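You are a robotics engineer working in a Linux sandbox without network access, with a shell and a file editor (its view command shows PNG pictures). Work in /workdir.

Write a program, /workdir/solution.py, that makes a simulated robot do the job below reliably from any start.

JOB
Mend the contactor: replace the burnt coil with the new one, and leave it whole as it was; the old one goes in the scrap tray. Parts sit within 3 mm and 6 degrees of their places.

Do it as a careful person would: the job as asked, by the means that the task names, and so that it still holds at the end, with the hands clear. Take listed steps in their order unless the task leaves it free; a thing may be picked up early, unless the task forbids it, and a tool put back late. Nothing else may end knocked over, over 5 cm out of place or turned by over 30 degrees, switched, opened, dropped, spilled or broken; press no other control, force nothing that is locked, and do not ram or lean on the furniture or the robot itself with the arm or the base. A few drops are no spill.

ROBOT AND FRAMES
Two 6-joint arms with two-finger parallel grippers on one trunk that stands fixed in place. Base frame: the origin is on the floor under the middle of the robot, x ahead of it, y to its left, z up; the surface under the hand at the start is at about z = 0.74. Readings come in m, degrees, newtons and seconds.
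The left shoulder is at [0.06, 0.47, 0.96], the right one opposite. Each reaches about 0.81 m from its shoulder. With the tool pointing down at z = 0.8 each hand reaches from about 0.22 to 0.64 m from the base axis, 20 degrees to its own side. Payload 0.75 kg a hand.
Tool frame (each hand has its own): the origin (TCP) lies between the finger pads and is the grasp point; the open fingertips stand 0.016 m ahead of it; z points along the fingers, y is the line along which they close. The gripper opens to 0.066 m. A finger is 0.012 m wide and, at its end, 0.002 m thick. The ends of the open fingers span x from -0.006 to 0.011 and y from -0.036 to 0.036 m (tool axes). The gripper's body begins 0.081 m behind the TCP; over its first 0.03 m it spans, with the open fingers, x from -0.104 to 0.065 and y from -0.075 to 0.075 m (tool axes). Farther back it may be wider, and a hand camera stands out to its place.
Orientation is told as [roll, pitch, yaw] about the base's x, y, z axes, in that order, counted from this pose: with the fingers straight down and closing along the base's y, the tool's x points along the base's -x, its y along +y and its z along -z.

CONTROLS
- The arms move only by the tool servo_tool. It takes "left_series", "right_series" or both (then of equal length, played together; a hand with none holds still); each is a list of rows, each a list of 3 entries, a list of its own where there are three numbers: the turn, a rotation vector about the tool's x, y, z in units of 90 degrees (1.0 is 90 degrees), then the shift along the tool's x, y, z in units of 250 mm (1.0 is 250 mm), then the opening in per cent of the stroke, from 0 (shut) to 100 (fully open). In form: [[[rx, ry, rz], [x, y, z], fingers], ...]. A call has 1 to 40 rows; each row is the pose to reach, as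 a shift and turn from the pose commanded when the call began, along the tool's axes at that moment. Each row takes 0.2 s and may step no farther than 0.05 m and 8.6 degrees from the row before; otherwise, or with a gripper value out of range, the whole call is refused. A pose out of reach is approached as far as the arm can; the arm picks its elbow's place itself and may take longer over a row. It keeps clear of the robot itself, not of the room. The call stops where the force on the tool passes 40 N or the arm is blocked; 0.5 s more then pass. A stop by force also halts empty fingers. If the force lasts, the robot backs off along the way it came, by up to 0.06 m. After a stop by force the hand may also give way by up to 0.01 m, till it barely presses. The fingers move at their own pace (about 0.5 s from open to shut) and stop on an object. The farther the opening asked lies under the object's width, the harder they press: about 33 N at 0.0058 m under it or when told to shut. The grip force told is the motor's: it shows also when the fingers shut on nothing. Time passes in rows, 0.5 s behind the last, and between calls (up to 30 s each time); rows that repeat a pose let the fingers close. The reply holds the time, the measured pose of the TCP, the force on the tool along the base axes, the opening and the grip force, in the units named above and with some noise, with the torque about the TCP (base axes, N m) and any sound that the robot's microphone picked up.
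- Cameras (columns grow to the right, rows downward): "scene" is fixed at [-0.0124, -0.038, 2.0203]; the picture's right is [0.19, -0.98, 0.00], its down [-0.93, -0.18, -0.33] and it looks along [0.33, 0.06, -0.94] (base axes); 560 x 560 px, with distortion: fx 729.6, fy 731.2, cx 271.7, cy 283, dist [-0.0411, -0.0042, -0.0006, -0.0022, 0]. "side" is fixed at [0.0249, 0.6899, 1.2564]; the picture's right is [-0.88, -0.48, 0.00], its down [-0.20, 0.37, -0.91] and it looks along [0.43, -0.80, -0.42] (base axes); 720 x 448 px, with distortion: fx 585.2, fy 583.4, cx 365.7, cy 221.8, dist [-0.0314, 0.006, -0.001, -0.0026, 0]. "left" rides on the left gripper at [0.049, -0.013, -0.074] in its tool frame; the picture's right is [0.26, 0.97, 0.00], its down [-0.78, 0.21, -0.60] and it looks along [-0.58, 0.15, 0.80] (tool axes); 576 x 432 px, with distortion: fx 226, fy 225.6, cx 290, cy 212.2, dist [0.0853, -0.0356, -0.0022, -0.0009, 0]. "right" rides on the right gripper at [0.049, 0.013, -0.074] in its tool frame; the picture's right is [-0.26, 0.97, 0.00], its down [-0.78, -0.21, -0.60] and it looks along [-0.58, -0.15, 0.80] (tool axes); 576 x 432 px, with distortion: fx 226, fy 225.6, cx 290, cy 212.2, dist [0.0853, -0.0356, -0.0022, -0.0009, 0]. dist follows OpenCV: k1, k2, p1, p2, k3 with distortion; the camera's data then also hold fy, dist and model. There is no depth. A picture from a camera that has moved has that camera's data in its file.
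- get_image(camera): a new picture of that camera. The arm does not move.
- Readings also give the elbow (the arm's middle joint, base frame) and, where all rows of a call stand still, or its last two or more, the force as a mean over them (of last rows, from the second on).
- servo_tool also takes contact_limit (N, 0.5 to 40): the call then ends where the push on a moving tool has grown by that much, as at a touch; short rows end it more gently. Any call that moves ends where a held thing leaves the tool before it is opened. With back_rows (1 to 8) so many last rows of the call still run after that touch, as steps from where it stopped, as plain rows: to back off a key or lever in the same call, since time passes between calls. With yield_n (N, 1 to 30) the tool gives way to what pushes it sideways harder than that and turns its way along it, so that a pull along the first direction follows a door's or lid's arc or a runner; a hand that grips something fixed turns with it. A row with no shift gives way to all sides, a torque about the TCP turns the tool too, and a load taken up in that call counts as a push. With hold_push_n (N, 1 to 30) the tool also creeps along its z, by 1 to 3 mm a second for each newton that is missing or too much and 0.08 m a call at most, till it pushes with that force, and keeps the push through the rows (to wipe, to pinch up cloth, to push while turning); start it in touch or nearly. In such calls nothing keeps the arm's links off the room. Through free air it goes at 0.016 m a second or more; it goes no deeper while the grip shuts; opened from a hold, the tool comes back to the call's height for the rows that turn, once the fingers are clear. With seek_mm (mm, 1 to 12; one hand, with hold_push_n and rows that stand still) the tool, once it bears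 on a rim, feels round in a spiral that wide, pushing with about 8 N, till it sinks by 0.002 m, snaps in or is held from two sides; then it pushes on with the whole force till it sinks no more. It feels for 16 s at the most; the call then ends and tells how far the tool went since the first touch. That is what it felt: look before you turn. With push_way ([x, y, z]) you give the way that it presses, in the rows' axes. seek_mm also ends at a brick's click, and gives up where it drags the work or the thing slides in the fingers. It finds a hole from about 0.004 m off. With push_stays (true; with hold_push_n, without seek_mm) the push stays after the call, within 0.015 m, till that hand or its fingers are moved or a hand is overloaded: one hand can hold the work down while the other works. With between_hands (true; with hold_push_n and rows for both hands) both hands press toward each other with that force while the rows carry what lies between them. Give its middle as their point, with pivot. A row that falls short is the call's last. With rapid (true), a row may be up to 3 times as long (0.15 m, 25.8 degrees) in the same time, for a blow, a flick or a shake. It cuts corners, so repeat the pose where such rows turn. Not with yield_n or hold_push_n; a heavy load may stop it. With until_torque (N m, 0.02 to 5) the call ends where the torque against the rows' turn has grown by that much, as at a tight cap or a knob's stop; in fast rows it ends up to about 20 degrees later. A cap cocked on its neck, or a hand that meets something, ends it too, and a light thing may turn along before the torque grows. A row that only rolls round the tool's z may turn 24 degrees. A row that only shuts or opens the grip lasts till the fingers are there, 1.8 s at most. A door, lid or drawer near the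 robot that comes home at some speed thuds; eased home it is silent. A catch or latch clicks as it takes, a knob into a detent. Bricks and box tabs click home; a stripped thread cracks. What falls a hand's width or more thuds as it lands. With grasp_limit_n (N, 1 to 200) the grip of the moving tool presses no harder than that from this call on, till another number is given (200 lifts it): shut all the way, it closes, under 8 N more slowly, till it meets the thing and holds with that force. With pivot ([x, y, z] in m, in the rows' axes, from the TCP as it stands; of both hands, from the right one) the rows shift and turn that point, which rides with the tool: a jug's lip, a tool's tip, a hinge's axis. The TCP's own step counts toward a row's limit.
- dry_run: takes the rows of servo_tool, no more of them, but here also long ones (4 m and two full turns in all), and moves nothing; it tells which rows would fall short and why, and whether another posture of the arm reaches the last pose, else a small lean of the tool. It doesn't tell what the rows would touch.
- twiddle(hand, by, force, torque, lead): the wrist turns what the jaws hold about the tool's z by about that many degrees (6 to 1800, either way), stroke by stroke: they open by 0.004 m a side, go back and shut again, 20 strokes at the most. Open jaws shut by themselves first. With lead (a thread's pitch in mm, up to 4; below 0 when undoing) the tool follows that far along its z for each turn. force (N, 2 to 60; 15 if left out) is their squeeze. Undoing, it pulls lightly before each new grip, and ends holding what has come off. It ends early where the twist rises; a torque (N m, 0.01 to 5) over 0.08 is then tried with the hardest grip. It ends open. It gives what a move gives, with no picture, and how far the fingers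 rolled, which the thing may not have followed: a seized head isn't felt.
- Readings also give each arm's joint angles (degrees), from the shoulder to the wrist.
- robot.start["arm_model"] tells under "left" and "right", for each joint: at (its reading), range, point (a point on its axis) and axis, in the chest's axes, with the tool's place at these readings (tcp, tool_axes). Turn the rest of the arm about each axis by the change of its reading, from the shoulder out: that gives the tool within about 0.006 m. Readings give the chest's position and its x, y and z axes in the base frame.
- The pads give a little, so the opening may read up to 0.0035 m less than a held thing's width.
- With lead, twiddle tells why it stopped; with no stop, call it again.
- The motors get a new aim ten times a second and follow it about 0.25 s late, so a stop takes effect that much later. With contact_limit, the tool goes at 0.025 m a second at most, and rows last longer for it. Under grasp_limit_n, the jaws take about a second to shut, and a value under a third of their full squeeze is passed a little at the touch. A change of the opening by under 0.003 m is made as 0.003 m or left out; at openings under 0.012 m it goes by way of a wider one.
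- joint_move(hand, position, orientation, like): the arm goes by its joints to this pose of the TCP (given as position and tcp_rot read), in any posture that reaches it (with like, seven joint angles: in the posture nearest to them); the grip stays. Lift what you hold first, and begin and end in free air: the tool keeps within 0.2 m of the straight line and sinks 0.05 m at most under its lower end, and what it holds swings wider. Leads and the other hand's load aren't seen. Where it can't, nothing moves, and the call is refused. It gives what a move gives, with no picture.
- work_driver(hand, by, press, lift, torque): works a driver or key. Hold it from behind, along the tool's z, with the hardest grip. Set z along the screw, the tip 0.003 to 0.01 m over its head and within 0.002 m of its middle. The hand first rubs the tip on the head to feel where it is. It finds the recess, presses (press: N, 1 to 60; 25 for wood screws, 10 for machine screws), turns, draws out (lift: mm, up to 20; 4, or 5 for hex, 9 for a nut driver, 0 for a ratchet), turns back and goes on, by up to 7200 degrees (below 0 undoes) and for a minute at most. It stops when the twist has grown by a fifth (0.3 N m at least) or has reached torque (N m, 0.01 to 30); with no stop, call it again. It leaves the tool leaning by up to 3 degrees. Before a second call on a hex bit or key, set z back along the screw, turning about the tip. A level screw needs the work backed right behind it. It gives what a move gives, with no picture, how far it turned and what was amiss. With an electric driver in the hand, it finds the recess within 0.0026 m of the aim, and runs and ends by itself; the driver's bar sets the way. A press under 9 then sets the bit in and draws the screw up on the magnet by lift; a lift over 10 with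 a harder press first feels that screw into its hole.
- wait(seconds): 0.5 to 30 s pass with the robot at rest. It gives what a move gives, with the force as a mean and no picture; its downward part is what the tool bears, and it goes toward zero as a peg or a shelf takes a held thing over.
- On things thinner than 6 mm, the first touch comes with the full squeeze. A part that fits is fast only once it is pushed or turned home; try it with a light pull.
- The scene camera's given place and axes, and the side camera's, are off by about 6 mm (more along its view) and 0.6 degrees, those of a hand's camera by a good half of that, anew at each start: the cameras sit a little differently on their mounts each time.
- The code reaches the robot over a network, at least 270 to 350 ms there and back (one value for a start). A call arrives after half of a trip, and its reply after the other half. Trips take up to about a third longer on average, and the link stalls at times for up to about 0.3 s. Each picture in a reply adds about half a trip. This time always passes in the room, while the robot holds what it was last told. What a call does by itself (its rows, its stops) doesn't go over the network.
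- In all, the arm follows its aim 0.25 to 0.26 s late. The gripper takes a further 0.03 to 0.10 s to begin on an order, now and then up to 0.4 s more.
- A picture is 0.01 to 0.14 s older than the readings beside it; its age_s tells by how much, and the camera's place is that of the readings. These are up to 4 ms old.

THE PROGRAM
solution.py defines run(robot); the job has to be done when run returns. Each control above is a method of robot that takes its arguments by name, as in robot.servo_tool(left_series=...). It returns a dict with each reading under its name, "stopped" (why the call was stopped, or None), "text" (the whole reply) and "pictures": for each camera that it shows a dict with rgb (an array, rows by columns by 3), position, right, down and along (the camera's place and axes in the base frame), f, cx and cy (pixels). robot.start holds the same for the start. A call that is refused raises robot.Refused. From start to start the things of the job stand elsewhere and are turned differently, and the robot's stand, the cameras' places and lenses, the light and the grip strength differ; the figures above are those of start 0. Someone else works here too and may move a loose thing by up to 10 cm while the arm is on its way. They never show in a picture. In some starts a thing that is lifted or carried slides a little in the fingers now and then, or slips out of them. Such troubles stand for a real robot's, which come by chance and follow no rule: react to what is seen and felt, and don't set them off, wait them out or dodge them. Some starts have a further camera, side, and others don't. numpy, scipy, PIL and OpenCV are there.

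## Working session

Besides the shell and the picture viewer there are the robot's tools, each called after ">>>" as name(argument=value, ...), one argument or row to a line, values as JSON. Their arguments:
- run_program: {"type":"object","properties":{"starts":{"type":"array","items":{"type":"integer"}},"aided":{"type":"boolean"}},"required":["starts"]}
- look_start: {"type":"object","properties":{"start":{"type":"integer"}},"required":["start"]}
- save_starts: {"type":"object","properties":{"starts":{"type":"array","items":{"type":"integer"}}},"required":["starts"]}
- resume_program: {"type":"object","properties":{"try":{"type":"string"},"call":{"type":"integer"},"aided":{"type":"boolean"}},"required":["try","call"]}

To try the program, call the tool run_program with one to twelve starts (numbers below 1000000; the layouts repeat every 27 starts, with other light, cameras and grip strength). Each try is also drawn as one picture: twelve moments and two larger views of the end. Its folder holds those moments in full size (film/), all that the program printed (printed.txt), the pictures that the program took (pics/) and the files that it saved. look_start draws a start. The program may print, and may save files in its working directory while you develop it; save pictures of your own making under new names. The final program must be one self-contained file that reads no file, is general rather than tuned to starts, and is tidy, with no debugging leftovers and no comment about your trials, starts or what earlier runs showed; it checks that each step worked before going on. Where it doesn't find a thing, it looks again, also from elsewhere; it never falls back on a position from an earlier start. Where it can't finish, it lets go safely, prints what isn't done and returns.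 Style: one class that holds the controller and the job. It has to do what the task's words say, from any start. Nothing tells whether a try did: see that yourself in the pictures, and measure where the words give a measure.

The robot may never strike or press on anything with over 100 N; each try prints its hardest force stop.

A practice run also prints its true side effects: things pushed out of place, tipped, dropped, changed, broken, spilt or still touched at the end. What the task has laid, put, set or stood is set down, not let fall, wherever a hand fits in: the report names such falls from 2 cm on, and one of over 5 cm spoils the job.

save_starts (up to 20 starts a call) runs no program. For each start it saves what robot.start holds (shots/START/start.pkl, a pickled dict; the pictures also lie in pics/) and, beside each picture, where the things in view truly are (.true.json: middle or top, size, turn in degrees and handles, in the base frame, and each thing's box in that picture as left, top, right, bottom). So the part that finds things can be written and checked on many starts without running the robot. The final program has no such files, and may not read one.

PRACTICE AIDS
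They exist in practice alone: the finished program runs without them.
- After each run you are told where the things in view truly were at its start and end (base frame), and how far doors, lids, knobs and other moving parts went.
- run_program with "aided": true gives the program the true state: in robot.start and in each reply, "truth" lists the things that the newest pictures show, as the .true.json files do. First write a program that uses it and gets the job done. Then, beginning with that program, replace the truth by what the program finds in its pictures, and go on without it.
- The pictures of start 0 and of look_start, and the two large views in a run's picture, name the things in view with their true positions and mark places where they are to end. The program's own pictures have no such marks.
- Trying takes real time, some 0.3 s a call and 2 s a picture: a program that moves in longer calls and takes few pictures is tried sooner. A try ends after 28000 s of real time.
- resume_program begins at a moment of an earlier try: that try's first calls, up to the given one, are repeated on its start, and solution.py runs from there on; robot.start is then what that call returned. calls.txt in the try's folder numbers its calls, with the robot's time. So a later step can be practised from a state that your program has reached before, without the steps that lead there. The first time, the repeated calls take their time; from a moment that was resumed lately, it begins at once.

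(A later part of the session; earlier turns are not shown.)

```bash
cd /workdir && cat src/b_vision.py
```

```text
# ---------------------------------------------------------------- seeing

def disc(radius):
    return cv2.getStructuringElement(cv2.MORPH_ELLIPSE, (2 * radius + 1,) * 2)


def view_of(picture, camera=None):
    """A picture made ready for fitting; camera is its pose, if known better than it is given."""
    if camera is None:
        axes = np.column_stack([picture[key] for key in ("right", "down", "along")])
        camera = pose(Rotation.from_matrix(axes).as_rotvec(), picture["position"])
    rgb = np.asarray(picture["rgb"], np.float32)[..., :3]
    soft = cv2.GaussianBlur(rgb, (0, 0), 1.0) + 4
    greenness = np.log(soft[..., 1] ** 2 / (soft[..., 0] * soft[..., 2]))
    green = (greenness > 0.3) & (soft[..., 1] > np.maximum(soft[..., 0], 70))
    if green.mean() > 0.02:
        rgb = rgb * (np.array(COLOURS["mat"]) / np.median(rgb[green], 0)).astype(np.float32)
    tone = np.sqrt(rgb + 8)
    view = SimpleNamespace(camera=camera, tone=tone, free=np.ones(rgb.shape[:2], np.uint8),
                           focal=np.array([picture["f"], picture.get("fy", picture["f"])]),
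                           centre=np.array([picture["cx"], picture["cy"]]),
                           dist=np.array(picture.get("dist", np.zeros(5)), float))
    for key, blur in (("sharp", 0.7), ("blunt", 1.3)):
        smooth = cv2.GaussianBlur(tone, (0, 0), blur)
        slopes = [cv2.Sobel(smooth, -1, i, 1 - i, scale=1 / 8) for i in (1, 0)]
        steep = norm(np.dstack(slopes)) + 1e-6
        broad = cv2.morphologyEx(steep, cv2.MORPH_OPEN, disc(round(3 * blur + 0.5)))  # soft shadows
        setattr(view, key, [slope * (1 - broad / steep)[..., None] for slope in slopes])
    return view


def project(view, points):
    """The pixels at which the view shows these points."""
    local = (points - view.camera[:3, 3]) @ view.camera[:3, :3]
    x, y = np.moveaxis(local[..., :2] / np.maximum(local[..., 2:], MM), -1, 0)
    k1, k2, p1, p2, k3 = view.dist
    r = np.minimum(x * x + y * y, 3.0)
    scale = 1 + r * (k1 + r * (k2 + r * k3))
    bent = np.stack([x * scale + 2 * p1 * x * y + p2 * (r + 2 * x * x),
                     y * scale + 2 * p2 * x * y + p1 * (r + 2 * y * y)], -1)
    return np.clip(bent * view.focal + view.centre, -5000, 5000)


def ground_point(view, pixel, height):
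    """The point at this height that the view shows at the pixel."""
    lens = np.array([[view.focal[0], 0, view.centre[0]], [0, view.focal[1], view.centre[1]], UP])
    flat = cv2.undistortPoints(np.array([[pixel]], float), lens, view.dist).ravel()
    ray = view.camera[:3, :3] @ np.append(flat, 1)
    return view.camera[:3, 3] + ray * (height - view.camera[2, 3]) / ray[2]


def sample(image, pixels):
    """The picture's values at a 2-D array of pixel positions; zero outside it."""
    return cv2.remap(image, pixels.astype(np.float32), None, cv2.INTER_LINEAR)


def in_sight(view, pixels):
    inside = ((pixels > 3) & (pixels < np.array(view.free.shape[::-1]) - 4)).all(-1)
    column, row = np.moveaxis((pixels * inside[..., None]).round().astype(int), -1, 0)
    return inside & (view.free[row, column] > 0)


def fill_hull(image, pixels, value):
    hull = cv2.convexHull(pixels.round().astype(np.int32))
    cv2.fillConvexPoly(image, hull, value)


def trace(eye, rays, things):
    """How far along each ray (1 is its length) the first thing lies, and that thing's tone."""
    depth, tone = np.full(len(rays), np.inf), np.tile(TONES["mat"], (len(rays), 1))
    for name, at in things.items():
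        shape = BODIES[name]
        to_middle = middle_of(name, at) - eye
        near = np.flatnonzero(norm(np.cross(rays, to_middle)) < 1.05 * norm(shape.half) * norm(rays))
        start, ways = (eye - at[:3, 3]) @ at[:3, :3], (rays[near] @ at[:3, :3])[:, None] + 1e-12
        a, b = (shape.low - start) / ways, (shape.high - start) / ways
        enter, leave = np.minimum(a, b).max(2), np.maximum(a, b).min(2)
        enter[(enter > leave) | (enter < 0)] = np.inf
        first = enter.min(1) < depth[near]
        depth[near[first]] = enter.min(1)[first]
        tone[near[first]] = shape.tones[enter.argmin(1)[first]]
    return depth, tone


def edges_at(view, points, ways, before, after):
    """Edge points in the picture, with the changes of tone that may show across each."""
    pixels = project(view, points)
    along = project(view, points + ways * MM) - pixels
    normals = along[:, ::-1] * [-1, 1] / (norm(along)[:, None] + 1e-9)
    crease = norm(after - before) < 1.5
    step = np.where(crease[:, None], 1, after - before)
    hue = step - step.mean(1, keepdims=True)  # holds under any shade or glare
    shiny = crease | (before == TONES["iron"]).all(1) | (after == TONES["iron"]).all(1)
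    steps = np.stack([step, np.where(norm(hue)[:, None] > 0.8, hue, step)]
                     + [np.where(shiny[:, None], grey, step) for grey in (-1, 1)], 2)
    return SimpleNamespace(points=points, pixels=pixels, normals=normals, crease=crease, ways=ways,
                           steps=(steps / np.linalg.norm(steps, axis=1, keepdims=True)).astype(np.float32),
                           weights=np.minimum(norm(along), 2) * np.where(crease, 0.35, 1))


def outline(view, moving, fixed):
    """The edges of the moving things that the view should show."""
    things, eye = {**fixed, **moving}, view.camera[:3, 3]
    points = np.vstack([apply(at, BODIES[name].points) for name, at in moving.items()])
    ways = np.vstack([BODIES[name].ways @ at[:3, :3].T for name, at in moving.items()])
    seen = np.flatnonzero(in_sight(view, project(view, points)))
    rays = points[seen] - eye
    clear = (1 - trace(eye, rays, things)[0]) * norm(rays) < 0.5 * MM
    seen, rays = seen[clear], rays[clear]
    across = np.cross(rays, ways[seen])
    across *= (norm(rays) / (norm(across) + 1e-9) / view.focal[0])[:, None]
    beside = rays + np.multiply.outer([-1.6, -0.3, 0.3, 1.6], across)
    tones = trace(eye, beside.reshape(-1, 3), things)[1].reshape(4, -1, 3)
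    plain = (norm(tones[3] - tones[0]) < 1.5) == (norm(tones[2] - tones[1]) < 1.5)
    return edges_at(view, points[seen[plain]], ways[seen[plain]], tones[0, plain], tones[3, plain])


def response(slopes, edges, pixels, pick=slice(None)):
    """How strongly the picture shows each edge (rows) at each of several pixels (columns)."""
    across = sum(sample(slope, pixels) * edges.normals[pick, None, i, None].astype(np.float32)
                 for i, slope in enumerate(slopes))
    return (across @ edges.steps[pick]).max(2)


def spread(at, turns, shifts):
    """Twists that tell how unsure a pose is, by the errors about and along its axes."""
    spins = at[:3, :3].T * np.array(turns)[:, None] * DEG
    slides = at[:3, :3].T * np.array(shifts)[:, None] * MM
    return np.block([[spins, np.cross(at[:3, 3], spins)], [np.zeros((3, 3)), slides]])


def twisted(twist, point):
    """The correction of a pose that a small twist stands for, exact at the point."""
    return shift(np.cross(twist[..., :3], point) + twist[..., 3:]) @ about(point, twist[..., :3])


def flow(view, points, twists):
    """Pixel motion of the points (n x 2 x k) for one unit of each twist."""
    speeds = np.cross(twists[:, None, :3], points) + twists[:, None, 3:]
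    return np.moveaxis(project(view, points + 0.01 * speeds) - project(view, points), 0, -1) * 100


def scan(view, edges, twists, tries):
    """Rough matches of the edges within their spread, as (evidence, amount of each twist)."""
    total = np.cumsum(edges.weights)
    pick = np.searchsorted(total, np.linspace(0, total[-1], 162)[1:-1])
    points = edges.points[pick]
    motion = flow(view, points, twists)
    drift = motion.mean(0)
    to_shift = np.linalg.pinv(drift)
    reach = np.clip(2.5 * norm(drift), 3, 50)
    axes = [np.arange(-np.ceil(r / 2), np.ceil(r / 2) + 1) * 2 for r in reach]
    shifts = np.stack(np.meshgrid(*axes), -1).reshape(-1, 2)
    slid = np.swapaxes(motion @ to_shift @ shifts.T, 1, 2)
    draws = np.random.default_rng(0).normal(size=(tries, len(twists)))
    draws[0] = 0
    matches = []
    for amounts in draws - draws @ drift.T @ to_shift.T:
        pixels = project(view, apply(twisted(amounts @ twists, points.mean(0)), points))
        shown = np.clip(response(view.blunt, edges, pixels[:, None] + slid, pick) / 0.5, 0, 1).mean(0)
        moves = amounts + shifts @ to_shift.T
        evidence = shown - 0.25 - 0.005 * (moves ** 2).sum(1)
        matches.append((evidence.max() * total[-1], moves[evidence.argmax()]))
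    return matches


def refine(view, edges_for, twists, amounts, point):
    """Pull the edges onto the picture's; edges_for gives them for a correction of the pose."""
    for radius in (5, 3, 2, 1.5):
        edges = edges_for(twisted(amounts @ twists, point))
        if len(edges.points) < 12:
            return None
        offsets = np.arange(-radius - 0.5, radius + 0.6, 0.25)
        shown = response(view.sharp, edges,
                         edges.pixels[:, None] + offsets[:, None] * edges.normals[:, None])
        shown, offsets, before, after = shown[:, 1:-1], offsets[1:-1], shown[:, :-2], shown[:, 2:]
        peaks = (shown >= before) & (shown > after)
        appeal = peaks * np.sqrt(np.clip(shown, 0, 1)) * np.exp(-(offsets / radius) ** 2)
        best = np.arange(len(shown)), appeal.argmax(1)
        gaps = offsets[best[1]]
        strength = np.clip((shown[best] - 0.08) / 0.3, 0, 1) * (appeal[best] > 0)
        motion = np.einsum("ni,nik->nk", edges.normals, flow(view, edges.points, twists))
        change = np.zeros(len(twists))
        for _ in range(8):
            trust = edges.weights * strength / (1 + ((gaps - motion @ change) * 4 / radius) ** 2)
            change = np.linalg.solve((motion.T * trust) @ motion + 3 * np.eye(len(twists)),
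                                     (motion.T * trust) @ gaps - 3 * amounts)
        amounts = amounts + change
    matched = strength * np.clip(2.5 - 2 * np.abs(gaps - motion @ change), 0, 1)
    score = np.average(matched, weights=edges.weights)
    return SimpleNamespace(correction=twisted(amounts @ twists, point), score=score,
                           size=edges.weights.sum(), surprise=norm(amounts),
                           evidence=(score - 0.4) * edges.weights.sum() - amounts @ amounts)


def best_match(view, models, twists, tries):
    """The best fit among several models, each a function that gives edges for a correction."""
    rough = []
    for index, edges_for in enumerate(models):
        edges = edges_for(np.eye(4))
        if len(edges.points) >= 12:
            rough += [(evidence, index, amounts, edges.points.mean(0))
                      for evidence, amounts in scan(view, edges, twists, tries)]
    fits = []
    for _, index, amounts, point in sorted(rough, key=lambda match: -match[0])[:3 + len(rough) // 12]:
        found = refine(view, models[index], twists, amounts, point)
        if found:
            found.index = index
            fits.append(found)
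    return max(fits, key=lambda found: found.evidence, default=None)


def fit(view, guesses, fixed, twists, tries):
    """Fit things to the view. Each guess holds the poses of things that move as one."""
    def moved(guess, correction):
        return {name: correction @ at for name, at in guess.items()}

    models = [lambda correction, guess=guess: outline(view, moved(guess, correction), fixed)
              for guess in guesses]
    found = best_match(view, models, twists, tries)
    if found:
        found.poses = moved(guesses[found.index], found.correction)
    return found


def best_of(fits, handicaps, least):
    """The fit that scores highest after its handicap; None if its own score is under the least."""
    merits = [found.score - handicap if found else 0 for found, handicap in zip(fits, handicaps)]
    found = fits[np.argmax(merits)]
    return found if found and found.score > least else None


def colour_map(view):
    """The name of the nearest known colour at each pixel, whatever its shading."""
    tone = cv2.GaussianBlur(view.tone, (0, 0), 0.7)
    misses = []
    for known in TONES.values():
        shade = tone @ known / (known @ known)
        misses.append(norm(tone - shade[..., None] * known) + 4 * np.maximum(np.abs(shade - 1) - 0.1, 0))
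    return np.array(list(TONES))[np.argmin(misses, 0)]


def silhouette(view, things, margin):
    """The pixels that the things cover, and those within the margin of them."""
    mask = np.zeros(view.free.shape, np.uint8)
    for name, at in things.items():
        for box in corners(BODIES[name].low, BODIES[name].high):
            fill_hull(mask, project(view, apply(at, box)), 1)
    return cv2.dilate(mask, np.ones((2 * margin + 1,) * 2, np.uint8)) > 0


def wears_its_colours(view, colours, name, things):
    """Whether the view shows enough of a thing's colours where it was fitted; the coils differ by no more."""
    shown = colours[silhouette(view, things, 0) & (view.free > 0)]
    return np.isin(shown, BODIES[name].colours).sum() > 0.25 * len(shown)


def sightings(view, colours, name, others, count):
    """Places on the table where the view shows the thing's colours in the midst of bare table."""
    shape = BODIES[name]
    like = np.isin(colours, shape.colours) & ~silhouette(view, others, 1) & (view.free > 0)
    distance = norm(ground_point(view, view.centre, TABLE) - view.camera[:3, 3])
    size = np.sqrt(shape.half[0] * shape.half[1]) * view.focal[0] / distance
    inner, outer = (cv2.GaussianBlur(like.astype(np.float32), (0, 0), k * size) for k in (0.6, 1.6))
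    bare = np.isin(colours, ("mat", "shade")) + 0.3 * (colours == "beige")
    around = cv2.GaussianBlur(bare.astype(np.float32), (0, 0), 1.6 * size)
    appeal = (inner - outer) * around
    places = []
    for _ in range(count):
        _, top, _, pixel = cv2.minMaxLoc(appeal)
        if top < 0.01:
            break
        places.append(ground_point(view, pixel, TABLE + 1.5 * shape.half[2]) * [1, 1, 0] + TABLE * UP)
        cv2.circle(appeal, pixel, int(1.5 * size), 0, -1)
    return places
```

```bash
cd /workdir && cat src/a_geometry.py; cat dev/hook.py; cat dev/build.sh; cat dev/resume.py; cat dev/t15.py; cat dev/rec.py
```

```text
"""Mend a contactor: open it, swap its burnt coil for the new one and close it again.

Every thing is known as a set of coloured boxes. The scene camera finds the things, and the hand
cameras fit their edges to a fraction of a millimetre for each grasp and each insertion.
Lengths are in metres and angles in radians, except in the tables of shapes (millimetres).
"""
from contextlib import suppress
from types import SimpleNamespace

import cv2
import numpy as np
from scipy.spatial.transform import Rotation

MM, DEG = 0.001, np.pi / 180
TABLE = 0.74
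UP = np.array([0.0, 0.0, 1.0])


# ---------------------------------------------------------------- poses (4 x 4, or stacks of them)

def pose(rotvec=(0, 0, 0), position=(0, 0, 0)):
    rotvec, position = np.broadcast_arrays(np.array(rotvec, float), np.array(position, float))
    out = np.zeros(rotvec.shape[:-1] + (4, 4))
    turns = Rotation.from_rotvec(rotvec.reshape(-1, 3).copy()).as_matrix()
    out[..., :3, :3] = turns.reshape(rotvec.shape + (3,))
    out[..., :3, 3], out[..., 3, 3] = position, 1
    return out


def turn(axis, angle):
    return pose(np.multiply.outer(angle, np.eye(3)["xyz".index(axis)]))


def shift(position):
    return pose(position=position)


def raised(at, height):
    return shift(np.multiply.outer(height, UP)) @ at


def about(point, rotvec):
    """A turn about an axis through the point."""
    return pose(rotvec, point) @ shift(-np.asarray(point))


def inverse(at):
    return np.linalg.inv(at)


def apply(at, points):
    return points @ np.swapaxes(at[..., :3, :3], -1, -2) + at[..., None, :3, 3]


def rotvec_of(at):
    return Rotation.from_matrix(at[..., :3, :3]).as_rotvec()


def angle_between(a, b):
    return np.linalg.norm(rotvec_of(inverse(a) @ b), axis=-1)


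def wrapped(angle):
    return (angle + np.pi) % (2 * np.pi) - np.pi


def norm(vectors):
    return np.linalg.norm(vectors, axis=-1)


# ---------------------------------------------------------------- the things

COLOURS = dict(mat=(135, 175, 135), shade=(62, 90, 62), steel=(205, 200, 200), pale=(190, 182, 168),
               dark=(62, 60, 60), iron=(105, 102, 100), red=(175, 48, 38), copper=(150, 92, 40),
               brass=(210, 168, 72), brown=(84, 58, 42), blue=(58, 105, 185), beige=(235, 212, 170),
               pink=(250, 135, 120), azure=(135, 165, 235))
TONES = {name: np.sqrt(np.array(rgb, np.float32) + 8) for name, rgb in COLOURS.items()}


def boxes(colour, x, y, z):
    """Boxes mirrored about x = 0 and y = 0; a span is a half width, or (inner, outer)."""
    def spans(span):
        return [(-span, span)] if np.isscalar(span) else [span, (-span[1], -span[0])]
    return [(colour, sx, sy, z) for sx in spans(x) for sy in spans(y)]


def body(parts, colours, symmetry, pinch=0.0, seat=0.0, rim=0.0, crisp=None):
    """A thing made of boxes, with points along its edges.

    colours are those by which it is spotted, symmetry the number of its like turns about z, pinch
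    the height of the fingertips on it, seat the height of its foot in the contactor and rim the
    height at which its foot would land if it missed its guides. Of a rounded thing, crisp picks
    the points at which an edge shows.
    """
    spans = np.array([part[1:] for part in parts], float)
    low, high = spans[..., 0], spans[..., 1]
    paint = np.array([-1] + [list(TONES).index(part[0]) for part in parts])

    def paint_at(points):
        inside = ((points[:, None] > low) & (points[:, None] < high)).all(2)
        return paint[(inside * np.arange(1, len(parts) + 1)).max(1)]

    points, ways = [], []
    for span in spans:
        for axis in np.flatnonzero(span[:, 1] - span[:, 0] >= 3):
            count = int((span[axis, 1] - span[axis, 0]) / 2)
            way, u, v = np.roll(np.eye(3), -axis, 0)
            along = np.outer(np.linspace(*span[axis], 2 * count + 1)[1::2], way)
            for corner in [u * i + v * j for i in u @ span for j in v @ span]:
                a, b, c, d = (paint_at(along + corner + 0.06 * (i * u + j * v))
                              for i in (-1, 1) for j in (-1, 1))
                flat = (a == b) & (c == d) | (a == c) & (b == d)
                edge = ~flat & (np.min([a, b, c, d], 0) < 0) & (crisp(along + corner) if crisp else True)
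                points.append((along + corner)[edge])
                ways.append(np.tile(way, (edge.sum(), 1)))
    points, first = np.unique(np.vstack(points).round(1), axis=0, return_index=True)
    half = np.array([high[:, 0].max(), high[:, 1].max(), high[:, 2].max() / 2]).round() * MM
    return SimpleNamespace(low=low * MM, high=high * MM, points=points * MM,
                           tones=np.array([TONES[part[0]] for part in parts]),
                           ways=np.vstack(ways)[first], half=half, middle=half[2] * UP,
                           colours=colours, symmetry=symmetry,
                           pinch=pinch * MM, seat=seat * MM, rim=rim * MM)


def coil(*colours):
    """A coil; its terminals lie toward -x, as does the contactor's label."""
    colour = colours[0]
    bobbin = [box for x, y, z in ((24, 23, (0.3, 2.3)), (20.6, 19.5, (2.3, 28)), (24, 23, (28, 30)))
              for box in boxes(colour, (10.5, x), y, z) + boxes(colour, 10.5, (8.5, y), z)]
    terminals = [("brass", (-24.2, -15.1), y, (30, 31.2)) for y in ((-20, -10.2), (10.2, 20))]
    return body(bobbin + terminals, colours, 1, pinch=12, seat=12, rim=46)


BODIES = {
    "base": body(boxes("steel", 50, 70, (0, 4)) + [("brass", (-44.1, -33.4), (-20, 20), (3, 4.02))]
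                 + boxes("dark", 28, 50.1, (4, 12)) + boxes("dark", 28, (39, 50.1), (12, 52))
                 + boxes("dark", 23.5, (39, 45.7), (52, 57.7))
                 + boxes("dark", (11, 15.3), (32.5, 39), (12, 54))
                 + boxes("iron", 10, (29.3, 38), (12, 46.1)) + boxes("iron", 9.6, 7.5, (12, 46.1)),
                 ("steel", "pale"), 1),
    "cover": body(boxes("pale", 28, 50, (30, 33)) + boxes("pale", (24.5, 28), 50, (0, 30))
                  + boxes("pale", 24.5, (46.5, 50), (0, 30))
                  + [box for x in (12.1, 16.2, 20.2) for y in (9, (19, 37))
                     for box in boxes("dark", (x - 0.8, x + 0.8), y, (32, 33.02))],
                  ("steel", "pale"), 2, pinch=12, seat=52, rim=58),
    "carrier": body(boxes("red", 16, 31.3, (9, 17.5)) + boxes("red", (10.8, 16), 31.3, (0, 9))
                    + [box for y in (5, (16, 25.6)) for box in boxes("red", 16, y, (17.5, 20.49))
                       + boxes("copper", 16, y, (20.49, 20.5))],
                    ("red", "copper", "pink", "brown"), 2, pinch=6, seat=53, rim=62),
    "armature": body(boxes("shade", 9.9, 37.9, (0.3, 15.69)) + boxes("iron", 9.9, 37.9, (15.69, 15.7))
                     + [box for y in (1.8, (24.4, 28)) for box in boxes("copper", 9.92, y, (6.2, 9.8))],
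                     ("iron", "dark", "steel", "pale"), 2, pinch=6, seat=46.1, rim=58),
    "burnt coil": coil("brown", "dark"),
    "new coil": coil("blue", "azure"),
    "tray": body(boxes("red", 48, 48, (0, 4)) + boxes("red", (49.9, 50), 50, (4, 30))
                 + boxes("red", 50, (49.9, 50), (4, 30))
                 + boxes("red", (50, 54), 54, (29.9, 30)) + boxes("red", 50, (50, 54), (29.9, 30)),
                 ("red", "pink"), 4,
                 crisp=lambda p: (np.abs(p[:, :2]).min(1) < 44) & (np.abs(p[:, 2] - 15) > 14)),
}
TRAY_FLOOR = 4 * MM


def corners(low, high):
    """The eight corners of each box."""
    picks = np.array([[i, j, k] for i in (0, 1) for j in (0, 1) for k in (0, 1)], bool)
    return np.where(picks, high[..., None, :], low[..., None, :])


def hull_of(name):
    """The corners of the box round a thing, those at its foot coming at the even places."""
    return corners(BODIES[name].middle - BODIES[name].half, BODIES[name].middle + BODIES[name].half)


def middle_of(name, at):
    return apply(at, BODIES[name].middle[None])[..., 0, :]




# ================================================================= development hooks
import pickle, time, traceback, sys
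np.set_printoptions(suppress=True, precision=2, linewidth=200)
VERBOSE = 1
_fit = fit
_state = dict(n=0, robot=None)
def _t(): return _state['m'].reading['time']
def fit(view, guesses, fixed, twists, tries):
    f = _fit(view, guesses, fixed, twists, tries)
    _state['fits'].append(dict(pic=_state['n'] - 1, camera=view.camera.copy(), guesses=guesses, fixed=fixed, twists=twists, tries=tries, free=np.packbits(view.free), found=f and dict(poses=f.poses, score=f.score)))
    if f:
        n = list(f.poses)[0]; g = guesses[f.index][n]
        print(f'   fit p{_state["n"]-1} {list(f.poses)} s={f.score:.2f} n={f.size:.0f} u={f.surprise:.1f} d={(middle_of(n, f.poses[n]) - middle_of(n, g)) * 1000} r={rotvec_of(f.correction) / DEG}')
    else: print('   fit none', list(guesses[0]))
    return f
class Proxy:
    def __init__(s, robot): s.r = robot; s.start = robot.start; s.Refused = robot.Refused; s.log = []
    def __getattr__(s, name):
        def call(**kw):
            o = getattr(s.r, name)(**kw)
            if name == 'get_image':
                _state['n'] += 1
                q = dict(o); q['pictures'] = {k: dict(p, rgb=None) for k, p in o['pictures'].items()}
                s.log.append((name, kw, q))
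                if 'truth' in o: s.truth = o['truth']
            else: s.log.append((name, kw, o))
            return o
        return call
import zlib, base64
def snap(m, what, *a):
    _state['states'][len(m.robot.log)] = (what, a and a[0], zlib.compress(pickle.dumps(dict(arms=[vars(x) for x in m.arms], args=a, rest={k: v for k, v in vars(m).items() if k not in ('robot', 'arms', 'reading')}))))
class Dev(Mender):
    def advance(s, *a): snap(s, 'advance', *a); return Mender.advance(s, *a)
    def insert(s, arm, *a): snap(s, 'insert', arm.holds, arm.side, *a); return Mender.insert(s, arm, *a)
    def recover(s, *a): snap(s, 'recover'); return Mender.recover(s, *a)
    def follow(s, arm, path, free=True):
        q0 = arm.angles; f0 = arm.trim.copy(); l0 = arm.aim - q0; by = sys._getframe(1).f_code.co_name
        try: Mender.follow(s, arm, path, free)
        finally:
            q1 = arm.angles; qg = path[-1]; e = (s.tool(arm) - s.tool(arm, qg))[:3, 3] * 1000
            _state['moves'].append(dict(side=arm.side, q0=q0, q1=q1, qg=qg, f0=f0, l0=l0, l1=arm.aim - q1, free=free, n=len(path), e=e, F=s.reading[arm.side + '_wrist_force'], by=by, t=_t()))
            if VERBOSE > 1: print(f'     mv t={_t():.0f} {by} n={len(path)} z={(s.tool(arm)[2,3]-TABLE)*1000:.1f} e={e} want={(qg-q0)/DEG} miss={(q1-qg)/DEG} F={s.reading[arm.side+"_wrist_force"]}')
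    def command(s, arm, aims):
        try: Mender.command(s, arm, aims)
        finally:
            if s.reading.get('heard') or s.reading['stopped']: print(f'  t={_t():.0f} call {len(s.robot.log)} HEARD {s.reading.get("heard")} STOP {s.reading["stopped"]} F={s.reading[arm.side+"_wrist_force"]} w={s.width(arm)*1000:.1f}')
    def see_grip(s, arm, view, *a):
        g = arm.grip; ok = Mender.see_grip(s, arm, view, *a); d = (arm.grip - g)[:3, 3] * 1000; r = rotvec_of(arm.grip @ inverse(g)) / DEG
        if norm(d) > 1.5 or norm(r) > 1.5: print(f'  t={_t():.0f} p{_state["n"]-1} grip moved {d} {r}')
        if not ok: print('  UNSEEN grip')
        return ok
    def persist(s, step, *a):
        def traced(*b):
            try: return step(*b)
            except (RuntimeError, s.robot.Refused): raise
            except Exception: print('CRASH', traceback.format_exc()); raise
        return Mender.persist(s, traced, *a)
    def calibrate(s, arm, picture):
        Mender.calibrate(s, arm, picture)
        if VERBOSE > 1: print('   mount', arm.side, round(arm.mount_score, 2), arm.mount[:3, 3] * 1000)
    def plan(s, name, where):
        r = Mender.plan(s, name, where)
        arm, g, goal, via = r; a, b = s.things[name] @ g, goal @ g
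        d = lambda t: f'{t[:3,3]*1000} lean {np.arcsin(t[2,0])/-DEG:.0f} span {norm(t[:3,3]-arm.lengths[2]*t[:3,2]-arm.shoulder):.3f} roll {s.joints(arm,t)[5]/DEG:.0f}'
        print(f't={_t():.0f} call {len(s.robot.log)} p{_state["n"]} PLAN {name}->{where} {arm.side} via={via} up={s.things[name][2,:3].round(1)}>{goal[2,:3].round()} from {d(a)} to {d(b)}')
        return r
    def search(s, view, name, *a):
        r = Mender.search(s, view, name, *a)
        print(f'  t={_t():.0f} p{_state["n"]-1} SEARCH {name}', *[f'{f.score:.2f}/{f.size:.0f} {middle_of(name, f.at)[:2]*1000} up={f.at[2,:3].round()};' for f in r]); return r
    def set_fingers(s, arm, o):
        Mender.set_fingers(s, arm, o)
        if o == 0: print(f'  t={_t():.0f} grip {s.width(arm)*1000:.1f} F={s.reading[arm.side+"_wrist_force"]} skew={rotvec_of(arm.skew)/DEG} off={arm.offset*1000}')
    def line_up(s, arm, seat, *a):
        Mender.line_up(s, arm, seat, *a); m = inverse(seat) @ s.tool(arm) @ arm.grip
        print(f'  t={_t():.0f} p{_state["n"]-1} entered {m[:3,3]*1000} {rotvec_of(m)/DEG}')
    def descend(s, arm, goal, *a):
        r = Mender.descend(s, arm, goal, *a)
        print(f'  t={_t():.0f} descend touch={r} e={(s.tool(arm)-goal)[:3,3]*1000} F={s.reading[arm.side+"_wrist_force"]}')
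        return r
    def sink(s, arm, seat):
        r = Mender.sink(s, arm, seat); m = inverse(seat) @ s.tool(arm) @ arm.grip
        print(f'  t={_t():.0f} sunk {r} {m[:3,3]*1000} {rotvec_of(m)/DEG}'); return r
    def see_seated(s, arm, name, *a, **k):
        Mender.see_seated(s, arm, name, *a, **k); m = inverse(s.seat_of(name)) @ s.things[name]
        print(f'  t={_t():.0f} SEATED? {name} {m[:3,3]*1000} {rotvec_of(m)/DEG}')
def run(robot):
    p = Proxy(robot); _state.update(n=0, fits=[], moves=[], states={}); m = _state['m'] = _state.get('cls', Dev)(p)
    import io, contextlib; buf = io.StringIO()
    with contextlib.redirect_stdout(buf):
        try: m.mend()
        except Exception: print('CRASH', traceback.format_exc())
        print('END t', _t(), 'calls', len(p.log), 'pics', _state['n'], 'cpu', round(time.process_time()))
    if type(robot).__name__ != 'Offline': open('log.txt', 'w').write(buf.getvalue())
    print('\n'.join([l[:90] for l in buf.getvalue().split('\n') if l.startswith(('Trouble', 'Not done', 'END', 'CRASH')) or 'snap' in l][-7:]))
    if type(robot).__name__ != 'Offline': pickle.dump(dict(start=robot.start, log=p.log, fits=_state['fits'], moves=_state['moves'], states=_state['states']), open('record.pkl', 'wb'))

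def resumed(robot, blob):
    p = Proxy(robot); _state.update(n=0, fits=[], moves=[], states={}); d = pickle.loads(zlib.decompress(base64.b64decode(blob)))
    m = _state['m'] = Dev.__new__(Dev); vars(m).update(d['rest']); m.robot, m.reading = p, robot.start
    m.arms = [SimpleNamespace(**x) for x in d['arms']]
    return m, d['args']
def finish(m):
    print('END t', _t(), 'calls', len(m.robot.log), 'pics', _state['n'], 'cpu', round(time.process_time()))
    pickle.dump(dict(start=m.robot.start, log=m.robot.log, fits=_state['fits'], moves=_state['moves'], states=_state['states']), open('record.pkl', 'wb'))
#!/bin/bash
cd /workdir; cat src/a_geometry.py src/b_vision.py src/c_hand.py src/d_job.py > core.py
if [ "$1" = final ]; then cp core.py solution.py; else cat core.py dev/hook.py | sed "s/^VERBOSE = 1/VERBOSE = ${1:-1}/" > solution.py; fi
python3 -m py_compile solution.py && wc -l core.py
# usage: resume.py RUN CALL test.py [verbose]; without CALL lists the snapshots
import sys,pickle,base64,subprocess
d=pickle.load(open(f'/workdir/runs/{sys.argv[1]}/record.pkl','rb'))['states']
if len(sys.argv)<3: print({k:v[:2] for k,v in d.items()});sys.exit()
subprocess.run(['/workdir/dev/build.sh',(sys.argv+['1'])[4]])
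open('/workdir/solution.py','a').write(f'\nBLOB={base64.b64encode(d[int(sys.argv[2])][2])!r}\n'+open(sys.argv[3]).read())

def run(robot):
    import io, contextlib
    m, a = resumed(robot, BLOB); buf = io.StringIO()
    steps = list(STEPS)[list(STEPS).index(a):]
    with contextlib.redirect_stdout(buf):
        try:
            while steps and m.persist(m.advance, *steps[0]): del steps[0]
            m.persist(m.withdraw); print('left', steps)
        except Exception: print('CRASH', traceback.format_exc())
        finish(m)
    open('log.txt', 'w').write(buf.getvalue())
    print('\n'.join([l[:90] for l in buf.getvalue().split('\n') if l.startswith(('Trouble', 'left', 'END', 'CRASH')) or 'snap' in l][-7:]))
import sys,pickle,glob,time,json
exec(open('/workdir/core.py').read())
sys.path.insert(0,'/workdir/dev')
from mont import mont
np.set_printoptions(suppress=True,precision=2,linewidth=170)
class Rec:
    def __init__(s,run):
        s.dir=glob.glob(f'/workdir/runs/{run}')[0]; d=pickle.load(open(s.dir+'/record.pkl','rb')); s.__dict__.update(d)
        s.calls=[i for i,c in enumerate(s.log) if c[0]=='get_image']
    def picture(s,n):
        i=s.calls[n]; cam,p=list(s.log[i][2]['pictures'].items())[0]
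        if p.get('rgb') is not None: return dict(p,rgb=cv2.imdecode(p['rgb'],1))
        fs=sorted(f for f in glob.glob(s.dir+'/pics/*.png') if not f.split('/')[-1].startswith('000_'))
        fs.sort(key=lambda f:int(f.split('/')[-1].split('_')[0]))
        return dict(p,rgb=cv2.imread(fs[n])[...,::-1].copy())
    def view(s,f):
        v=view_of(s.picture(f['pic']),f['camera'].copy()); v.free=np.unpackbits(f['free'])[:v.free.size].reshape(v.free.shape); return v
    def fits_of(s,n): return [f for f in s.fits if f['pic']==n]
def drawfit(view,moving,fixed,im=None,s=2,col=(0,255,255)):
    if im is None:
        im=cv2.resize((np.clip((view.tone**2-8)/255,0,1)**.7*255).astype(np.uint8)[...,::-1],None,fx=s,fy=s,interpolation=cv2.INTER_CUBIC)
    e=outline(view,moving,fixed)
    off=np.arange(-1,1.1,.25)
    r=response(view.sharp,e,e.pixels[:,None]+off[:,None]*e.normals[:,None]).max(1) if len(e.pixels) else []
    for u,c,k in zip(e.pixels,e.crease,r): cv2.circle(im,tuple(np.round(((u+.5)*s-.5)*16).astype(int).tolist()),14,(255,0,255) if k<.2 else (255,255,0) if c else col,-1,cv2.LINE_AA,4)
    return im,e
def crop(view,moving,fixed,size=540,pad=14):
    e=outline(view,moving,fixed); lo,hi=e.pixels.min(0)-pad,e.pixels.max(0)+pad; c=(lo+hi)/2; h=(hi-lo).max()/2
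    s=max(2,int(size/2/h)+1); im,_=drawfit(view,moving,fixed,s=s)
    return cv2.resize(cv2.getRectSubPix(im,(int(2*h*s),)*2,tuple(((c+.5)*s).tolist())),(size,size),interpolation=cv2.INTER_AREA)
```

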